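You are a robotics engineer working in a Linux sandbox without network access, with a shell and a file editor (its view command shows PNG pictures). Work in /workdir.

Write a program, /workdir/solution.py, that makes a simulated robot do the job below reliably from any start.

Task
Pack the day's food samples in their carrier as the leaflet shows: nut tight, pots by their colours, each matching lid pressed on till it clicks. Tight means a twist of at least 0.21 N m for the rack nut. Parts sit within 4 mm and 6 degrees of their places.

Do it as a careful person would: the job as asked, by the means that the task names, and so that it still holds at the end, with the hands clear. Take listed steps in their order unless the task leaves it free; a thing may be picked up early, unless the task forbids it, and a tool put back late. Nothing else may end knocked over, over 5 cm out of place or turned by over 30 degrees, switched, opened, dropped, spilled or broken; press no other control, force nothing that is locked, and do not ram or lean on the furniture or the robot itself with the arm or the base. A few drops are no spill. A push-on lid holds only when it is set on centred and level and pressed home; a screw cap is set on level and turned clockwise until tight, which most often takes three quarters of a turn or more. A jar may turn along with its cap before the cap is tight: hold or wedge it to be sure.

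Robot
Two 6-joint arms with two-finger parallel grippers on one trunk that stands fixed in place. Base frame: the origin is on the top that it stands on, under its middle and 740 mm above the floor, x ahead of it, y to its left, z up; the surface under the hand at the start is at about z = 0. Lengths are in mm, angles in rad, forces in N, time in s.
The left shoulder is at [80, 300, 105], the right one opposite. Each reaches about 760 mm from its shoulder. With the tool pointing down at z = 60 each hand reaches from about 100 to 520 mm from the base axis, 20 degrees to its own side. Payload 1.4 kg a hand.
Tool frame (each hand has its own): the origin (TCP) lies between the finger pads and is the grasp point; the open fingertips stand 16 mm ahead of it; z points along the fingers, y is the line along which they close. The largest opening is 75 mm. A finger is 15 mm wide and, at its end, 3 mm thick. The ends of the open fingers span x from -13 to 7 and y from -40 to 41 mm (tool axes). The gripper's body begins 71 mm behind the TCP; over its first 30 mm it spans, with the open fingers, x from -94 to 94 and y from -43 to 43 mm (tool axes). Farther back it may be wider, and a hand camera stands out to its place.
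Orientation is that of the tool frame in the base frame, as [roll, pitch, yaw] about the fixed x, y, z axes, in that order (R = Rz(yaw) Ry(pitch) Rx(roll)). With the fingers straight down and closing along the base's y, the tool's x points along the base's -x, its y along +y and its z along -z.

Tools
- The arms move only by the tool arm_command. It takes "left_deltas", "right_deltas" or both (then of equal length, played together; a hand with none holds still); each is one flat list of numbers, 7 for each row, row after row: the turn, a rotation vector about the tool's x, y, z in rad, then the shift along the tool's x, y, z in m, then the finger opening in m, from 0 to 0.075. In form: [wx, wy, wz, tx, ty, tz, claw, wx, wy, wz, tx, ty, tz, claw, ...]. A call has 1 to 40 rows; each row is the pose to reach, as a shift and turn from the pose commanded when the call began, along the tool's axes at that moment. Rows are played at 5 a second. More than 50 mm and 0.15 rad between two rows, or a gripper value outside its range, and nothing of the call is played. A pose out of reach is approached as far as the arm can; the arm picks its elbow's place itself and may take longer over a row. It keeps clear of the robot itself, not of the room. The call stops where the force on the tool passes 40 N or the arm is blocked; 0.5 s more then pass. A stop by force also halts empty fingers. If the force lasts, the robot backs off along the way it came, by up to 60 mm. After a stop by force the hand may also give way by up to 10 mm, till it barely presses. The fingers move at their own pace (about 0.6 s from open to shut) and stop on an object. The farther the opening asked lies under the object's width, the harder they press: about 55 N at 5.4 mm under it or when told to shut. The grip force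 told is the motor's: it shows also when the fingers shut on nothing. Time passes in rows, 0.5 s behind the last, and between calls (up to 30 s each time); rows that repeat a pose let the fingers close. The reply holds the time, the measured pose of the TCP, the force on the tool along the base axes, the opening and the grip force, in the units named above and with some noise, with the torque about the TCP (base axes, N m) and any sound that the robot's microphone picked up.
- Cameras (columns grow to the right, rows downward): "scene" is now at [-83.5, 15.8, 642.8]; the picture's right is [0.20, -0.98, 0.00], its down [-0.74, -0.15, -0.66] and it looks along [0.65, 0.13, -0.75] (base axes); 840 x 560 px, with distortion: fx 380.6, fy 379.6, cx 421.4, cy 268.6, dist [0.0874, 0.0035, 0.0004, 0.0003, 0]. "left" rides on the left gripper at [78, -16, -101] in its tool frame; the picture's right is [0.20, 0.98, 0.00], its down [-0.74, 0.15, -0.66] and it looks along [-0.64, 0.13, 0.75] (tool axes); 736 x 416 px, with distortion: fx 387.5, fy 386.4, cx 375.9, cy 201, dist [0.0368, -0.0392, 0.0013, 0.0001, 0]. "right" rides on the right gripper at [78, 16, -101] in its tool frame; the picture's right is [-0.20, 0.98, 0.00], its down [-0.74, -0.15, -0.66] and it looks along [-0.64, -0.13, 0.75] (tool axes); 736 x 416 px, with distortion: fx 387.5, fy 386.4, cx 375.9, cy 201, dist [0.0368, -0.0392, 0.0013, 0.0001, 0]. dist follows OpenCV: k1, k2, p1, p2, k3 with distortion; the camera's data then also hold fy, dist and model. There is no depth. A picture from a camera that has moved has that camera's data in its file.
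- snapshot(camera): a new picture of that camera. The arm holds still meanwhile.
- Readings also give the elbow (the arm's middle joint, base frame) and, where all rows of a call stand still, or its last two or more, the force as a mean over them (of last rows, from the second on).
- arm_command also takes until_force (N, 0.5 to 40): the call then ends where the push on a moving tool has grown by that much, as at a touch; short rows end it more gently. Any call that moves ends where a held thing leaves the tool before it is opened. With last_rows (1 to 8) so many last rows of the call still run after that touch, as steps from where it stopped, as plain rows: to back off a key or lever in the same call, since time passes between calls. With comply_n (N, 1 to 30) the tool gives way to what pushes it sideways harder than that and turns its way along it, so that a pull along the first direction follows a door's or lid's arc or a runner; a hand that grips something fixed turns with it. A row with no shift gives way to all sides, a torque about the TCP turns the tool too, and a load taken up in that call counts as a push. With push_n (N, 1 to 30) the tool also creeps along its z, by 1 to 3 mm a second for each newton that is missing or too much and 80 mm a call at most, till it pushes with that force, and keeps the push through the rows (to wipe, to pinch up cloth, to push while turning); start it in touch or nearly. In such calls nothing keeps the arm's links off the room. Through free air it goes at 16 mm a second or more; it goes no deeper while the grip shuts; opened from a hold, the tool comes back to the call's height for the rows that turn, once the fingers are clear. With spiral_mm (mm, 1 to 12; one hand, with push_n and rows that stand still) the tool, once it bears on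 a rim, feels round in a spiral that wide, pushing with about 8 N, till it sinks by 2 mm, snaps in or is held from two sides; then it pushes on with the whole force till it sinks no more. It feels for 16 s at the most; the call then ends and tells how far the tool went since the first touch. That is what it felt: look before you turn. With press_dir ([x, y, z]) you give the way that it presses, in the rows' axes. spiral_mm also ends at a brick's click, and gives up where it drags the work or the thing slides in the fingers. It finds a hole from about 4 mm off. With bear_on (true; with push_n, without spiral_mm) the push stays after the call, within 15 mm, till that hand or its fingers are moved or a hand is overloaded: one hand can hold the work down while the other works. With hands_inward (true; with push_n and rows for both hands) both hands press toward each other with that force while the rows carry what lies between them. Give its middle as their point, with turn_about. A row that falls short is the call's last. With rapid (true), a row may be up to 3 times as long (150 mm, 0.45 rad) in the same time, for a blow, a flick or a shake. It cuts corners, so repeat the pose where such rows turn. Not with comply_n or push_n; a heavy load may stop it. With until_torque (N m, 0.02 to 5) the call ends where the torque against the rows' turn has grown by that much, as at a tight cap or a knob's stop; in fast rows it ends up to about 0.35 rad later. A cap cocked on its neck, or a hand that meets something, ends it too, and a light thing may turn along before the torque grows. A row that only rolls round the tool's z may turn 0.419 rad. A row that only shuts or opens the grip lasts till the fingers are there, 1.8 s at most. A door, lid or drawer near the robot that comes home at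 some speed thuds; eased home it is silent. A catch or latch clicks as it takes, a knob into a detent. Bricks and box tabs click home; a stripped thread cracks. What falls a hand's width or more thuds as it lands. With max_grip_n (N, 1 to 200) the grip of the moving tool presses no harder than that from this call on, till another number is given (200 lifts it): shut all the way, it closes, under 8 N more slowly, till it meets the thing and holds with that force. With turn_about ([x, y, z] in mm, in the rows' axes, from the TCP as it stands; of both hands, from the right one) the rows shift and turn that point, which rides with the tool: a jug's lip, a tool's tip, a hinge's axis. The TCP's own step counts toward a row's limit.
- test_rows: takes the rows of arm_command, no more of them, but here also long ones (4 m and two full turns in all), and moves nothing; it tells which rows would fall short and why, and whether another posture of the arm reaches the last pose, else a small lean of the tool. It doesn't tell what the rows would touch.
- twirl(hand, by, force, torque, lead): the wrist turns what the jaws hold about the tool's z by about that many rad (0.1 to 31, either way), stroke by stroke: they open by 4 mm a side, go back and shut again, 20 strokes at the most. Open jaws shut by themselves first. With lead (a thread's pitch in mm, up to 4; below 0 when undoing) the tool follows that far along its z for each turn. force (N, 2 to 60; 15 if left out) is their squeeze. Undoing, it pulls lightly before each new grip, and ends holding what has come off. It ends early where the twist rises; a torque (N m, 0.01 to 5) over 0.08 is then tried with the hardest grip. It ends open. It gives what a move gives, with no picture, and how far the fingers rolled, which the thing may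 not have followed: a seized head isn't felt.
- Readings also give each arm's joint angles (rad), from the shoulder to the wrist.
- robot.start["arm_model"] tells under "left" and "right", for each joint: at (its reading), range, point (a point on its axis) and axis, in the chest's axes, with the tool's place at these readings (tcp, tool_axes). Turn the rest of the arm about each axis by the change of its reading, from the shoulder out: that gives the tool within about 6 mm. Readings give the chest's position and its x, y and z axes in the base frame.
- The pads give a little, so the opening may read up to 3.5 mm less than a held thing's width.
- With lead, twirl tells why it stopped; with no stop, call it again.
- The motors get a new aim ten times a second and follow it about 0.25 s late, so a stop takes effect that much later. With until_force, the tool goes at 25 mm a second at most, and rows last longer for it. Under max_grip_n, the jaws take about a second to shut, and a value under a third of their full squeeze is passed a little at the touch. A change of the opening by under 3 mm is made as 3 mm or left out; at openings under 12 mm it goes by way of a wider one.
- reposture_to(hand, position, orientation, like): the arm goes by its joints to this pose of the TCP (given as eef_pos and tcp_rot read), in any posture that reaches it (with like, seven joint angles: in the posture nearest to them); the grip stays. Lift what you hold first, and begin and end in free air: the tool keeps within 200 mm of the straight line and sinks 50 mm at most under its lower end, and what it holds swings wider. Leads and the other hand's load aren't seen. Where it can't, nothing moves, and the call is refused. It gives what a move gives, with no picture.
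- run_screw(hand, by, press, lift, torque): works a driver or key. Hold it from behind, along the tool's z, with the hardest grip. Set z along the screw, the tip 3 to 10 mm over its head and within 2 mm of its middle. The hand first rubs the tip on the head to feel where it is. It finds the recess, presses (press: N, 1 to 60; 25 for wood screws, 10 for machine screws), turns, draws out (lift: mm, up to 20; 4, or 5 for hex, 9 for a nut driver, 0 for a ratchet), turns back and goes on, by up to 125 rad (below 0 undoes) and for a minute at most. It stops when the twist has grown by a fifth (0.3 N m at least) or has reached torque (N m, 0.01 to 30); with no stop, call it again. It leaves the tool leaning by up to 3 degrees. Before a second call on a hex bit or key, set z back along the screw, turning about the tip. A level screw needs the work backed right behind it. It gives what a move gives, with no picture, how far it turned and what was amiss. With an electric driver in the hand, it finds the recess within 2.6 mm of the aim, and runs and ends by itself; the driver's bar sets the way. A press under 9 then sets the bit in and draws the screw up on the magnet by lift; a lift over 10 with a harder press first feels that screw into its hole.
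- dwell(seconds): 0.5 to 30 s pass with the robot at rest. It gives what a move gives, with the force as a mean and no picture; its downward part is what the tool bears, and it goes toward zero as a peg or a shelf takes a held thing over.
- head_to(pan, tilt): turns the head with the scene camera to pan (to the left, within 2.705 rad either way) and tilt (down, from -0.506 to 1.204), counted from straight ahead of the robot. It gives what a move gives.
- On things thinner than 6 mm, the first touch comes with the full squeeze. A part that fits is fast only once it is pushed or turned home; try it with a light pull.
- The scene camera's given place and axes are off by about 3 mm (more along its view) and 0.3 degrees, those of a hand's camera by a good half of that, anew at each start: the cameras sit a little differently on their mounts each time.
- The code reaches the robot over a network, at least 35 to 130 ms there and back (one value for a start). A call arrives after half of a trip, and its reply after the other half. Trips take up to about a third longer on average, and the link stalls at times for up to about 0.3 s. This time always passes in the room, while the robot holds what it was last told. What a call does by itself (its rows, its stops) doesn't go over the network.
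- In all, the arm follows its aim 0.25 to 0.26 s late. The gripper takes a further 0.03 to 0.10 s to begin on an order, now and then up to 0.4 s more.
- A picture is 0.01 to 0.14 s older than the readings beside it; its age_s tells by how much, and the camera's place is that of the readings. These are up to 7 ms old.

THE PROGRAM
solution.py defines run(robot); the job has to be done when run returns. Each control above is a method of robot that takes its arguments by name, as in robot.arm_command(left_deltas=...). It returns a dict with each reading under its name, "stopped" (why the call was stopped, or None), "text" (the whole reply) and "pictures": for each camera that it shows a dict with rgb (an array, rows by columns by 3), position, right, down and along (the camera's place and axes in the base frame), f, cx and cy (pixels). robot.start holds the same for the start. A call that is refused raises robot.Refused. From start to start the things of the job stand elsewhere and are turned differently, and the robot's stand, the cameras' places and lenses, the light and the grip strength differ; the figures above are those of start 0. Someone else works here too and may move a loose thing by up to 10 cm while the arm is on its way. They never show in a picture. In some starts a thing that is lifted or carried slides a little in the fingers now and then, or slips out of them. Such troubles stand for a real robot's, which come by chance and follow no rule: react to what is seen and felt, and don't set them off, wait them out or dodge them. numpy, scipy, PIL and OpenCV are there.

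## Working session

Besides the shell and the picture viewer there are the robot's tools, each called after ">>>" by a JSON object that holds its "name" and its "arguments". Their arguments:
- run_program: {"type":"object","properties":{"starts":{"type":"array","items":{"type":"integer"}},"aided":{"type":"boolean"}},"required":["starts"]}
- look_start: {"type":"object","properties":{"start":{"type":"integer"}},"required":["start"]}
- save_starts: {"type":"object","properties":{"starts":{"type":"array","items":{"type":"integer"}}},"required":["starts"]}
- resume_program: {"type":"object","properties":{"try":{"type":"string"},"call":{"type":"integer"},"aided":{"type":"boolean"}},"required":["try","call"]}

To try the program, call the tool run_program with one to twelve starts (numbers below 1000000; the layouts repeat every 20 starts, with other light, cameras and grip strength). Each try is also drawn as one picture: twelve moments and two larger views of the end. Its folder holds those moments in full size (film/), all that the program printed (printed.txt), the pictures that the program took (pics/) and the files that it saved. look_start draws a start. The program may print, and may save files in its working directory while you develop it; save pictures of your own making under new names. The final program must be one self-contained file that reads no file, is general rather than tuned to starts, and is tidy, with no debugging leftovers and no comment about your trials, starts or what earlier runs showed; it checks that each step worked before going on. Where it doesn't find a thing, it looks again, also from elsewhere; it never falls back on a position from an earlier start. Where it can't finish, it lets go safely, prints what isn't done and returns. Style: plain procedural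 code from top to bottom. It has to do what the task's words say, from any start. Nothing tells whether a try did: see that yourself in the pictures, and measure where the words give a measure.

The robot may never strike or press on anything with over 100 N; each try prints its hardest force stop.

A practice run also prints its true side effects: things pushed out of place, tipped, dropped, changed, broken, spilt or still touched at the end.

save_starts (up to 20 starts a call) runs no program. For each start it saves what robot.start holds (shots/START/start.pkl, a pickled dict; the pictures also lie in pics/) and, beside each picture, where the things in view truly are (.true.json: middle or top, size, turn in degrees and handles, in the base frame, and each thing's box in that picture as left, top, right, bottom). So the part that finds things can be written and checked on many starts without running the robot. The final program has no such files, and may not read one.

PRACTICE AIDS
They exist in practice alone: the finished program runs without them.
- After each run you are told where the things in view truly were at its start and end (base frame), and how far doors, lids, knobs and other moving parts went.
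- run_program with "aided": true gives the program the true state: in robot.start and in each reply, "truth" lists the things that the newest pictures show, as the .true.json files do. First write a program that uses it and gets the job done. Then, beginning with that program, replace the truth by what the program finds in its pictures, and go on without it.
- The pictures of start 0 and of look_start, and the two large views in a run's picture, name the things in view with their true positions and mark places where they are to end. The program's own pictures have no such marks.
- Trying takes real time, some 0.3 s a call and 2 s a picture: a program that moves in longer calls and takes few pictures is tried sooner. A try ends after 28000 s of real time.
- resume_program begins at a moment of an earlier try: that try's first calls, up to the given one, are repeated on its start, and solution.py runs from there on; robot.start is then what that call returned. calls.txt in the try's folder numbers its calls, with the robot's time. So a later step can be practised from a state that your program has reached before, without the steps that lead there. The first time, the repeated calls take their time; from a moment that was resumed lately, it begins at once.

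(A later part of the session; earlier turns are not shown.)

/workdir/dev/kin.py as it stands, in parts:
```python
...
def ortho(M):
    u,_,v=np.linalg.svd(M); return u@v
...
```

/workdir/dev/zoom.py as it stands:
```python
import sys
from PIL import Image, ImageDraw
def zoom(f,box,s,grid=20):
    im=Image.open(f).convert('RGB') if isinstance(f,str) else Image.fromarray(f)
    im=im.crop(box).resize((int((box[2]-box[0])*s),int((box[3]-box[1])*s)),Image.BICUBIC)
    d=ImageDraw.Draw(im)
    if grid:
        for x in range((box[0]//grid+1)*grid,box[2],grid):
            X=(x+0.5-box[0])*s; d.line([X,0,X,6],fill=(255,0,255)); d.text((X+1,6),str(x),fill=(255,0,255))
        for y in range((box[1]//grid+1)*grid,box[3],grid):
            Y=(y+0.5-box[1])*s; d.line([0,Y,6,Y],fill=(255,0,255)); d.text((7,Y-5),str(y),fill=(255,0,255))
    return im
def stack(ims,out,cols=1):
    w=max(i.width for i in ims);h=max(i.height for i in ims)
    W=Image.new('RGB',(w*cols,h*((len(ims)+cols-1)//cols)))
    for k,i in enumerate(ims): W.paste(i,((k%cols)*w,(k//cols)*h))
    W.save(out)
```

View /workdir/v/a.png

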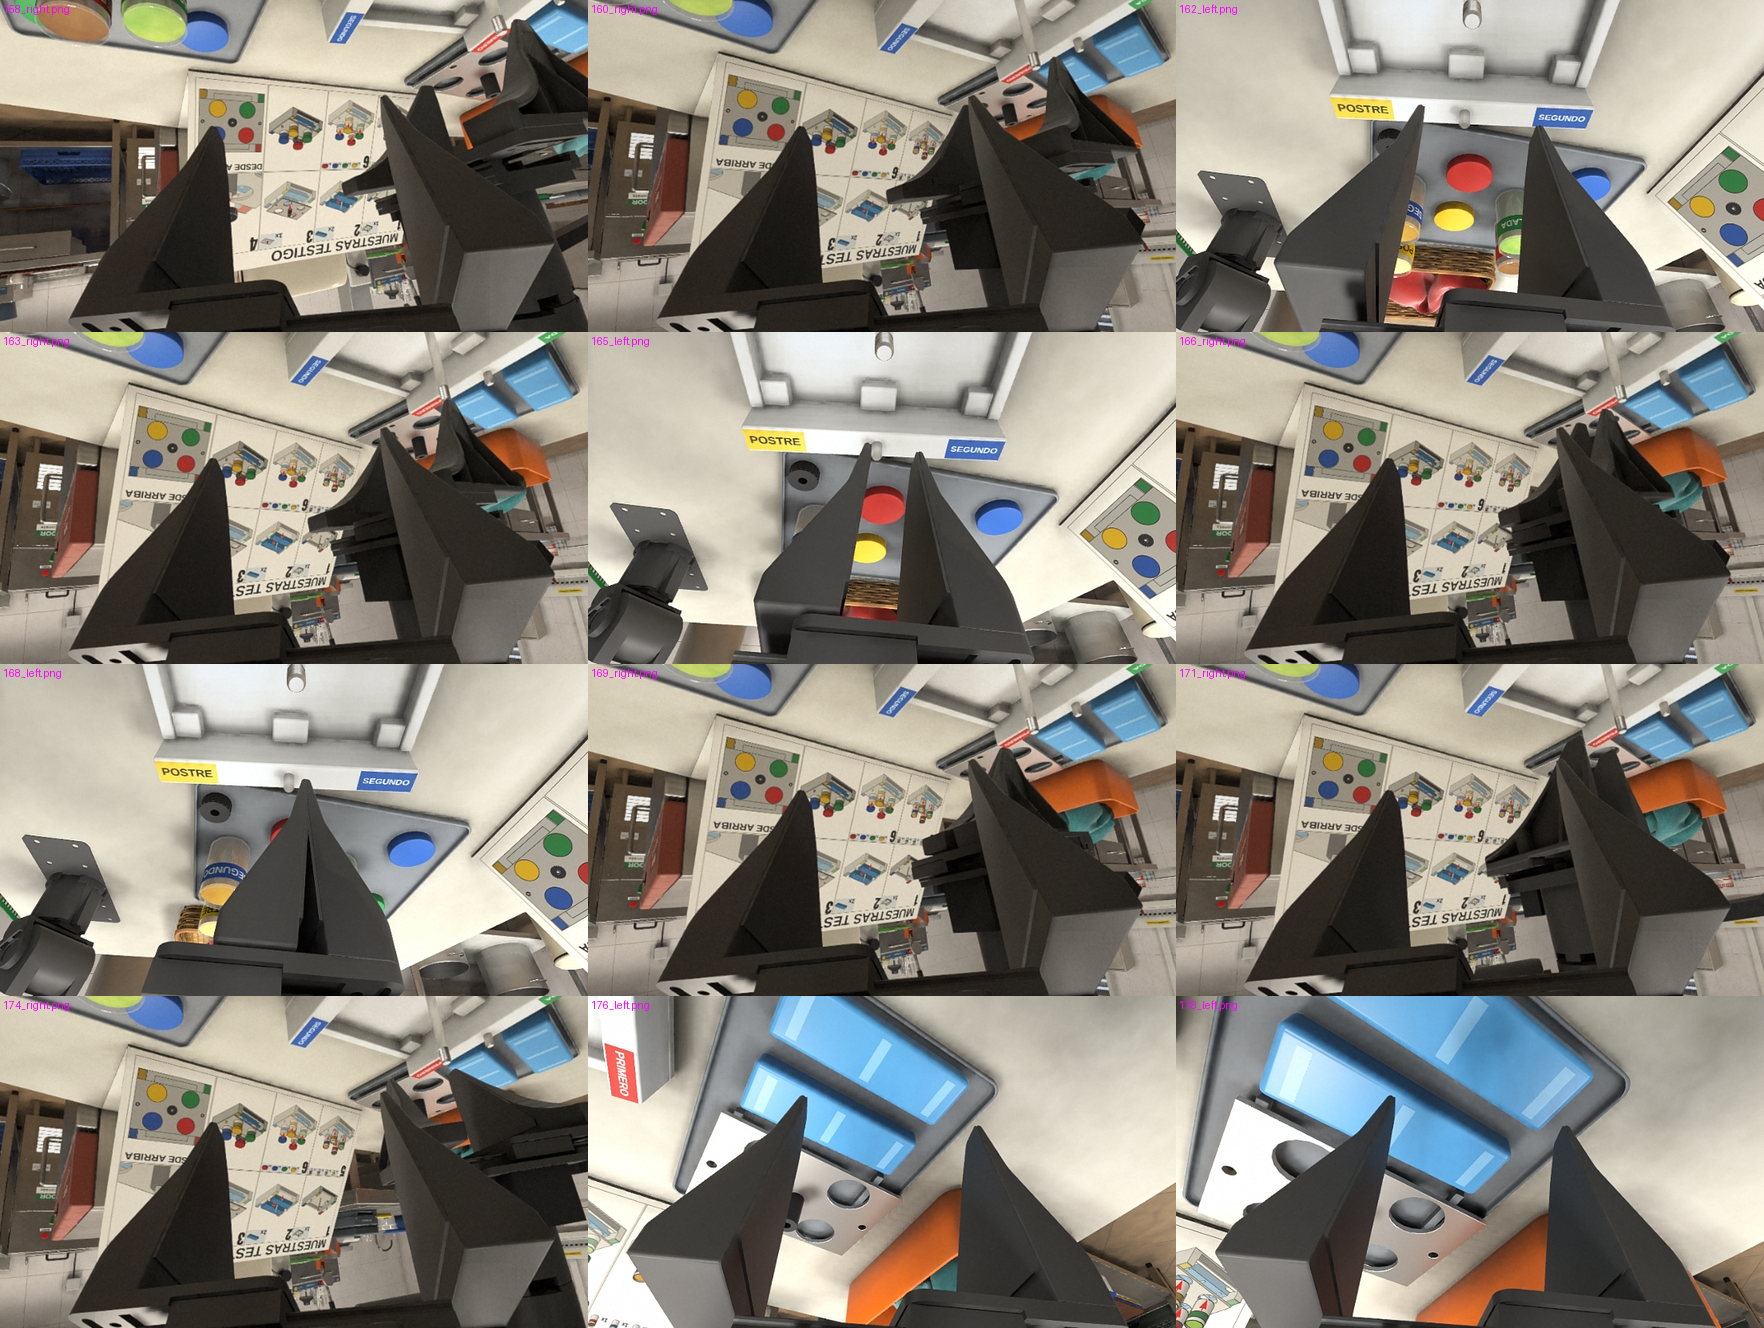

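View /workdir/v/b.png

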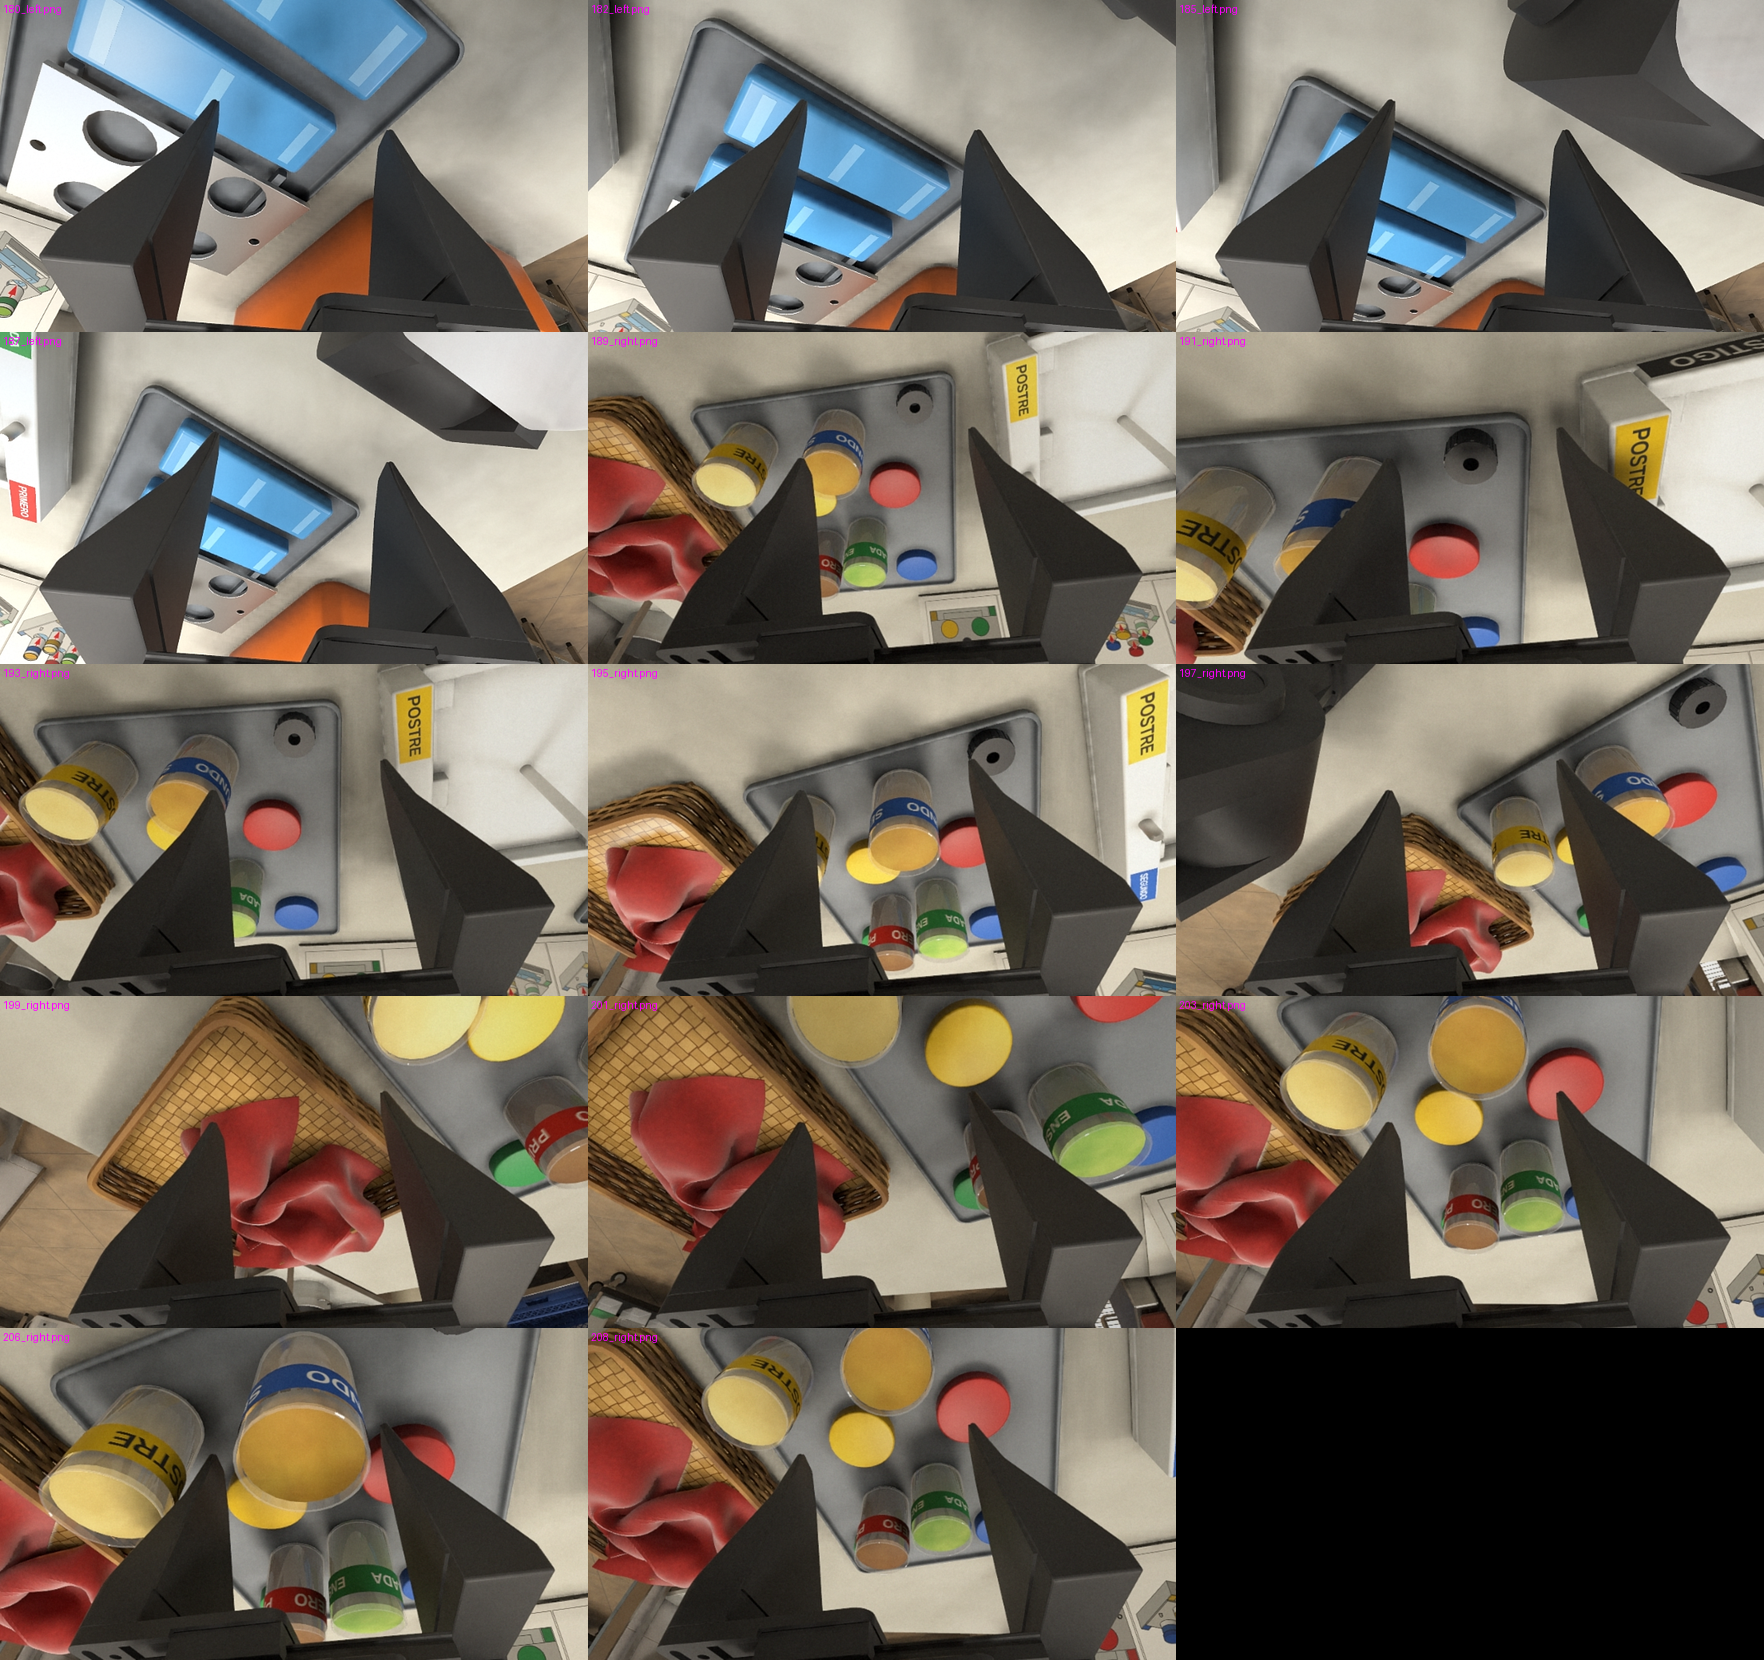

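```bash
cd /workdir; python3 -c "
import sys; sys.path.insert(0,'dev')
from zoom import *
d='runs/006_start0/pics/'; e='runs/004_start0/pics/'
stack([zoom(d+'195_right.png',(320,60,560,280),3.3),zoom(d+'191_right.png',(260,100,500,320),3.3),zoom(d+'206_right.png',(260,0,500,220),3.3),zoom(e+'078_right.png',(0,100,240,320),3.3)],'v/a.png',2)
stack([zoom(e+'057_left.png',(170,0,570,330),2.2),zoom(e+'062_left.png',(260,0,660,330),2.2)],'v/b.png',2)
"
```

```text
(no output)
```

View /workdir/v/a.png

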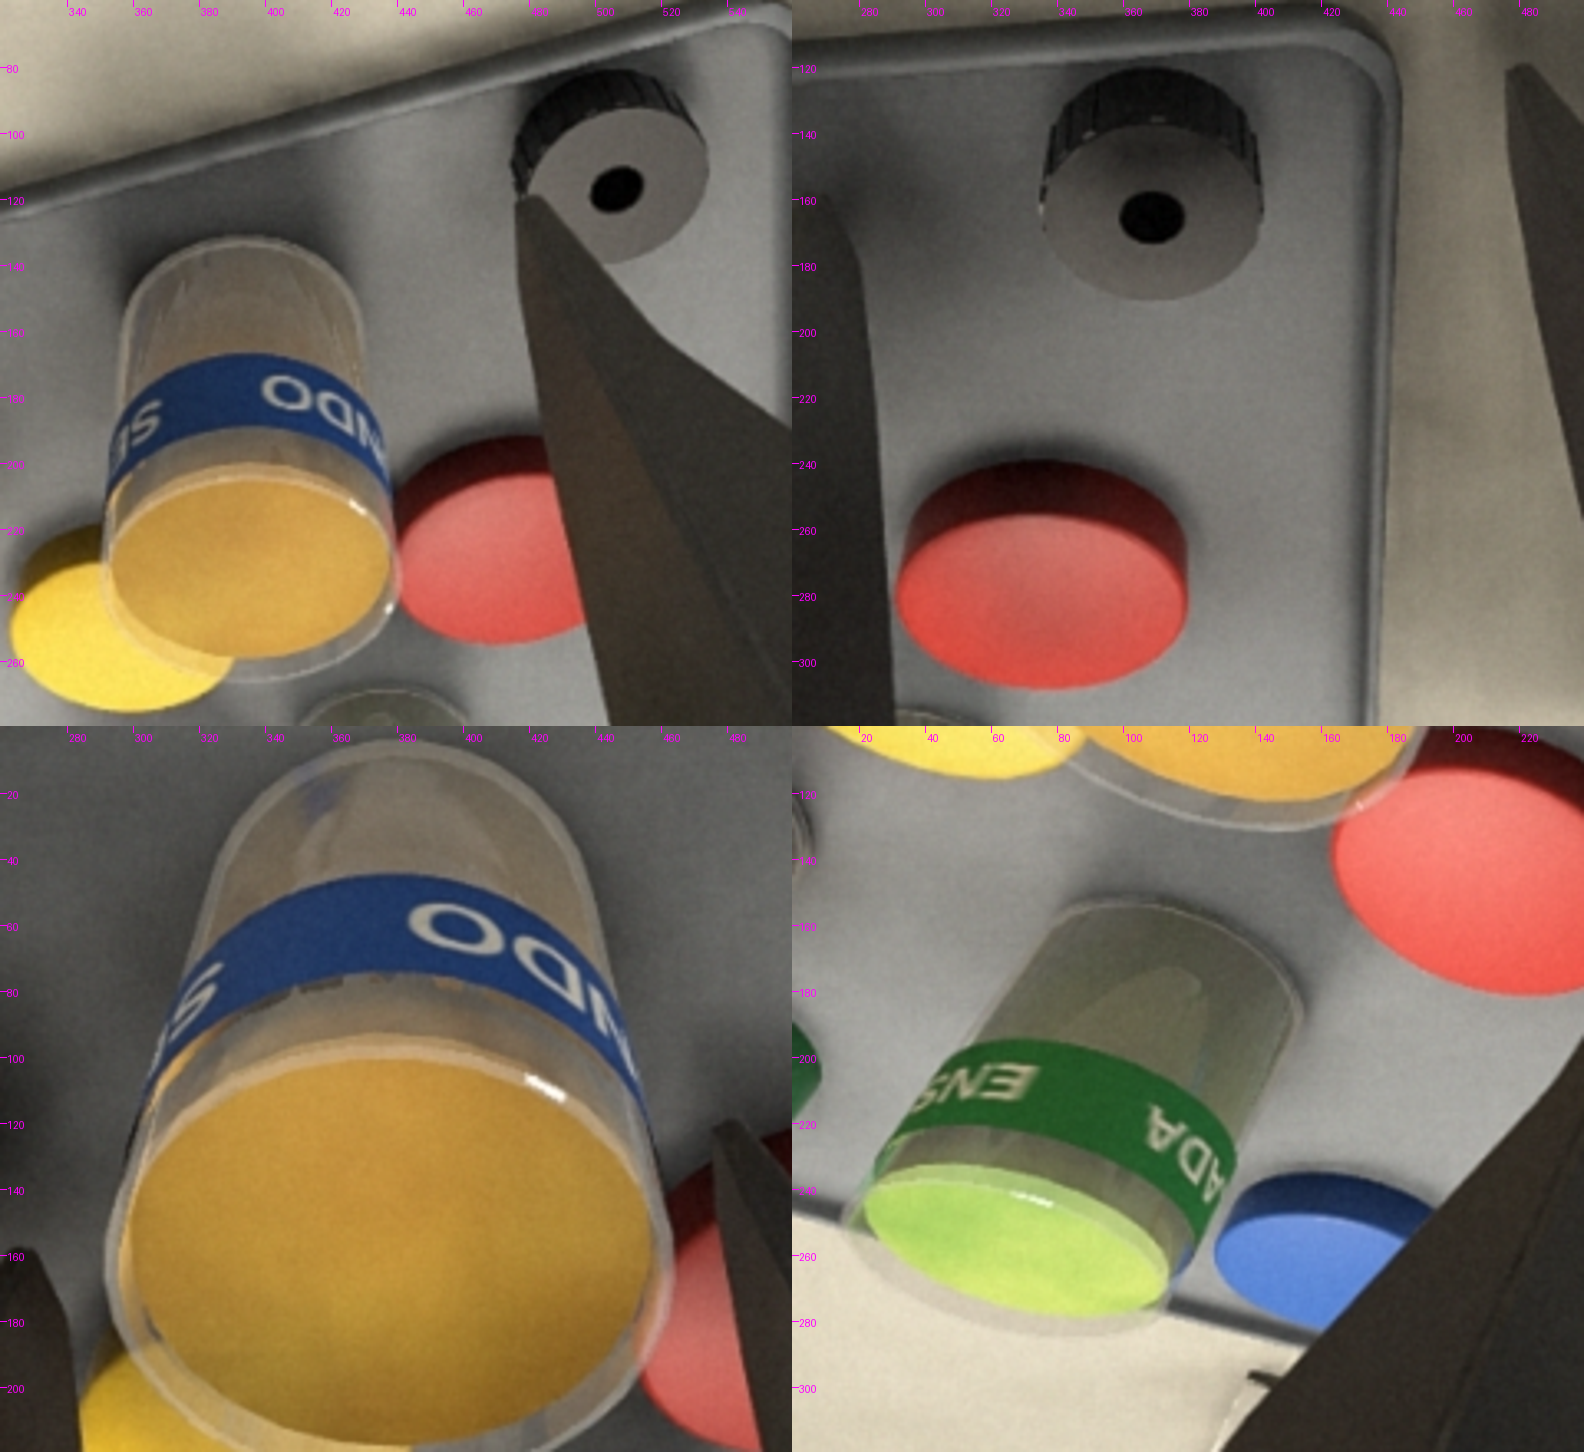

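View /workdir/v/b.png

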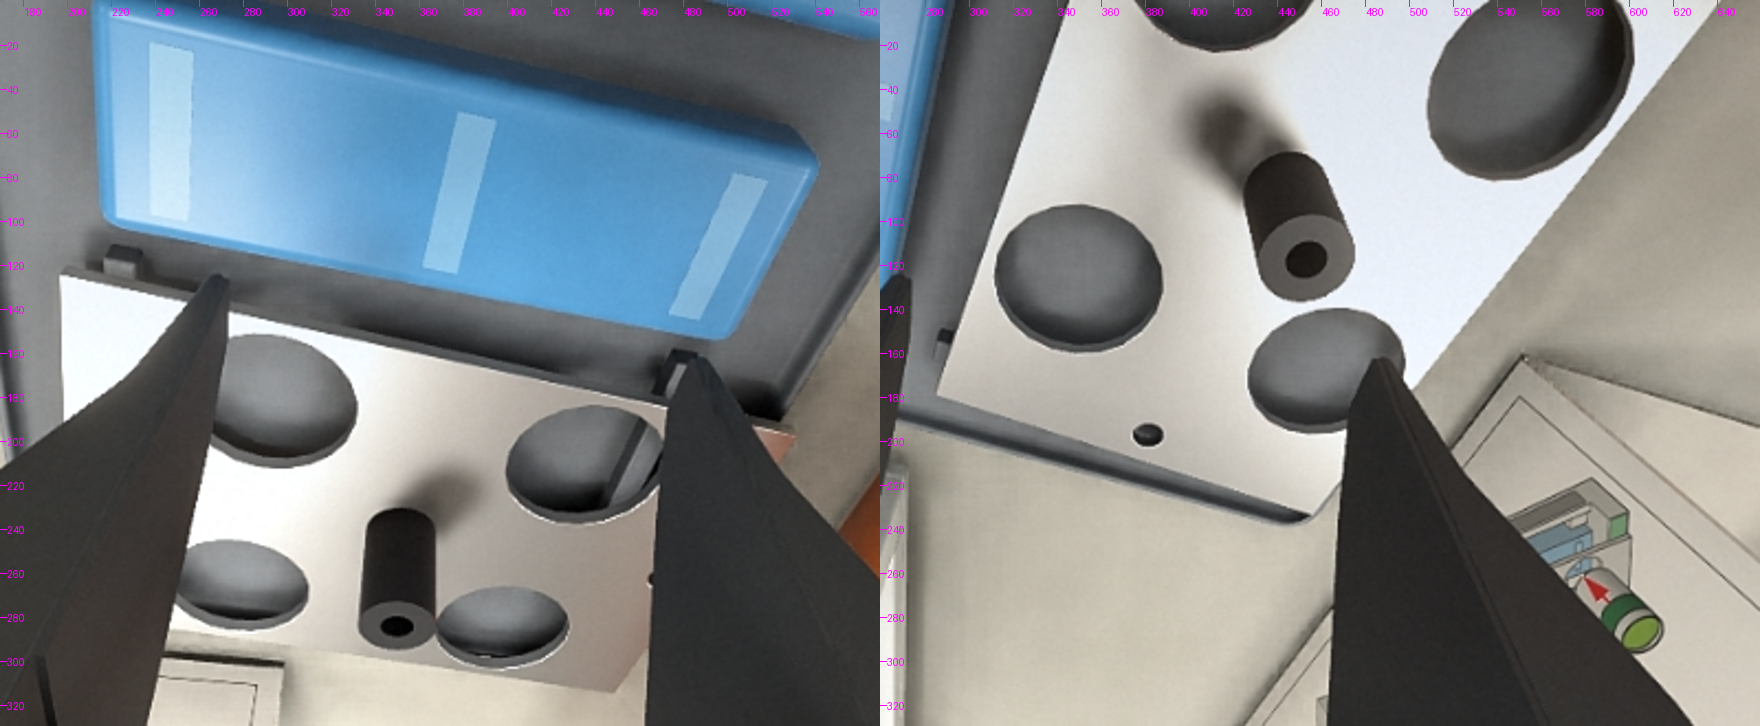

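```bash
cd /workdir; python3 -c "
import sys; sys.path.insert(0,'dev')
from zoom import *
import numpy as np
from PIL import Image
def g(f): 
    a=np.array(Image.open(f).convert('RGB'))/255.; return (255*np.clip(a*2.2,0,1)**0.8).astype('uint8')
d='runs/006_start0/pics/'; e='runs/004_start0/pics/'
stack([zoom(g(e+'050_left.png'),(20,110,720,416),2.4),zoom(g(d+'165_left.png'),(20,110,720,416),2.4)],'v/a.png',1)
"
```

```text
(no output)
```

View /workdir/v/a.png

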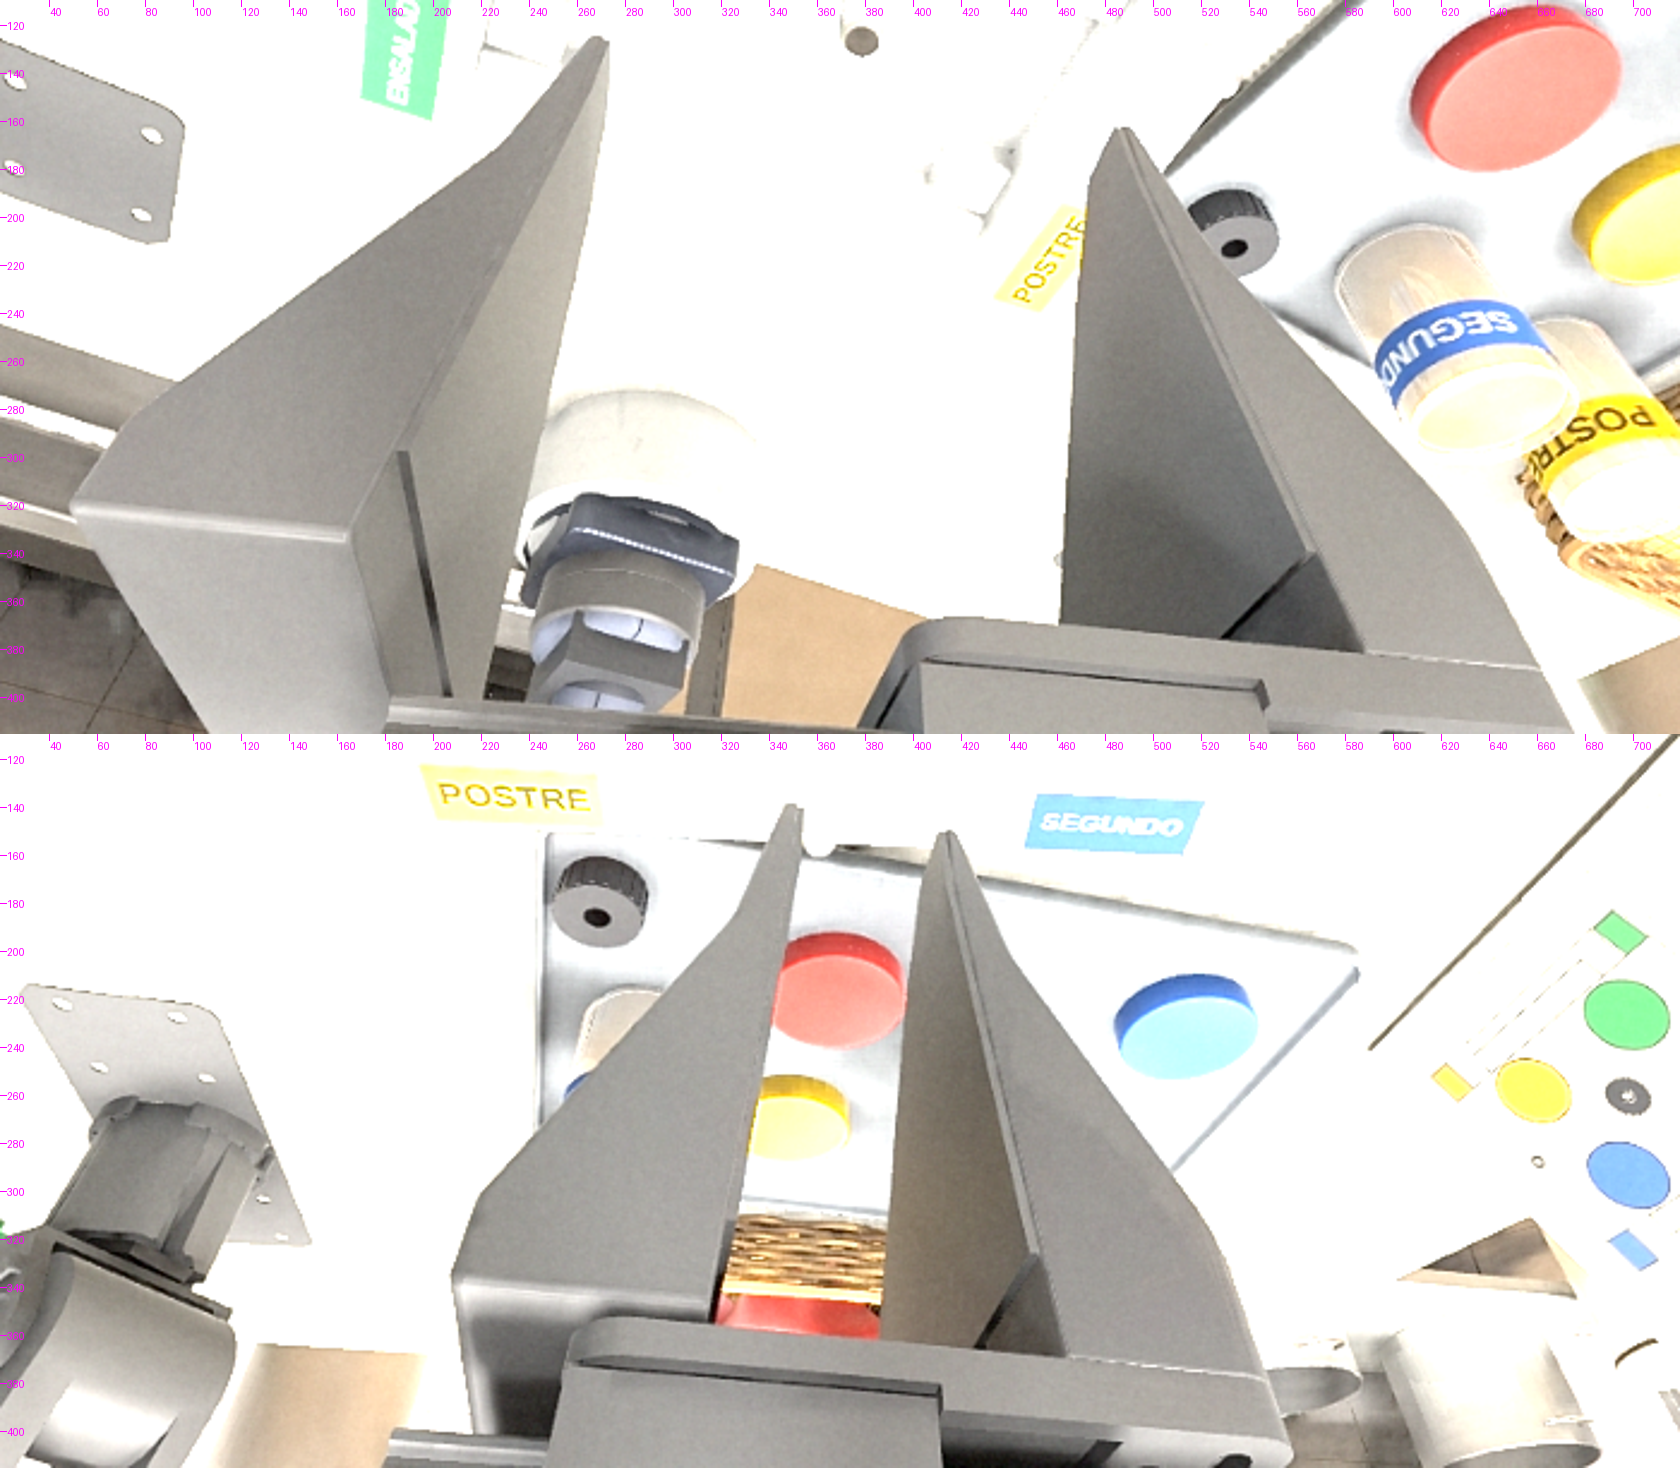

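```bash
cd /workdir; cat > dev/m2.py <<'EOF'
import sys; sys.path.insert(0,'dev')
from kin import *
import pickle,cv2
from scipy.optimize import least_squares
L=pickle.load(open('runs/006_start0/log.pkl','rb'))
S=[d for d in L if d['tag']=='snap' and d['cam']=='left']
print([d['last']['left_width'] for d in S[:4]])
d=S[1];p=d['pictures']['left']
def cam(p): return np.array(p['position']),ortho(np.array([p['right'],p['down'],p['along']]).T)
def proj(p,t,R,X):
    Y=(np.atleast_2d(X)-t)@R; x=Y[:,0]/Y[:,2];y=Y[:,1]/Y[:,2]; k1,k2,p1,p2,k3=p['dist']; r=x*x+y*y; g=1+k1*r+k2*r*r
    return np.c_[p['f']*(x*g+2*p1*x*y+p2*(r+2*x*x))+p['cx'],p['fy']*(y*g+p1*(r+2*y*y)+2*p2*x*y)+p['cy']]
t,R=cam(p); pt=np.array(d['last']['left_eef_pos']); Rt=Rot.from_euler('xyz',d['last']['left_tcp_rot']).as_matrix()
tc=Rt.T@(t-pt); Rc=Rt.T@R; print(tc,Rc.T)
w1,w2=75,d['last']['left_width']
for name,s,a,b in [('tipA',-1,(268,124.5),(349,138.5)),('tipAin',-1,(273,127),(354,141)),('kinkA',-1,(226.5,171),(326,185)),('outA1',-1,(73,285),(219,302)),('outA2',-1,(49,320.5),(207.5,339)),('inA',-1,(164,333.5),(319,352)),('padA',-1,(186,297),(323,312)),('tipB',1,(486.5,162.5),(414,150)),('tipBfar',1,(473.5,185),(404,173)),('padB',1,(565,339),(450,326)),('kinkB',1,(524,215),(440.5,202)),('outB',1,(630,332),(526,321)),('inB2',1,(589,380.5),(463,368)),('outB2',1,(660,388),(545,378)),('rail',1,(394,374),(257,361))]:
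    f=lambda X: np.r_[proj(p,tc,Rc,X+[0,s*w1/2,0])[0]-a,proj(p,tc,Rc,X+[0,s*w2/2,0])[0]-b]
    r=least_squares(f,[0,0,0.]); print(name,r.x.round(1),np.abs(r.fun).max().round(1))
EOF
python3 dev/m2.py
```

```text
[50.0, 20.0, 0.0, 75.1]
[  78.12014831  -16.89980884 -100.88676271] [[ 2.03063061e-01  9.79165449e-01  6.45010036e-04]
 [-7.38711530e-01  1.53629125e-01 -6.56279945e-01]
 [-6.42705740e-01  1.32789738e-01  7.54517208e-01]]
tipA [ 5.9 -1.5 14.7] 0.2
tipAin [ 5.8  0.3 13.8] 0.2
kinkA [  6.9  -6.9 -14. ] 0.9
outA1 [  5.2 -24.5 -54.3] 0.2
outA2 [  5.6 -24.1 -62.5] 1.0
inA [  8.5  -3.3 -64.3] 1.6
padA [  5.8  -3.3 -54.4] 0.1
tipB [ 5.1  2.1 16.1] 0.1
tipBfar [-5.4  1.1 15.6] 0.2
padB [  5.9   4.7 -54.1] 0.5
kinkB [  5.2   8.5 -10.9] 0.2
outB [  4.7  24.8 -49.4] 1.0
inB2 [  7.2   5.5 -64.1] 0.4
outB2 [  5.2  24.4 -63.3] 0.7
rail [  1.3 -34.7 -63.9] 0.0
```

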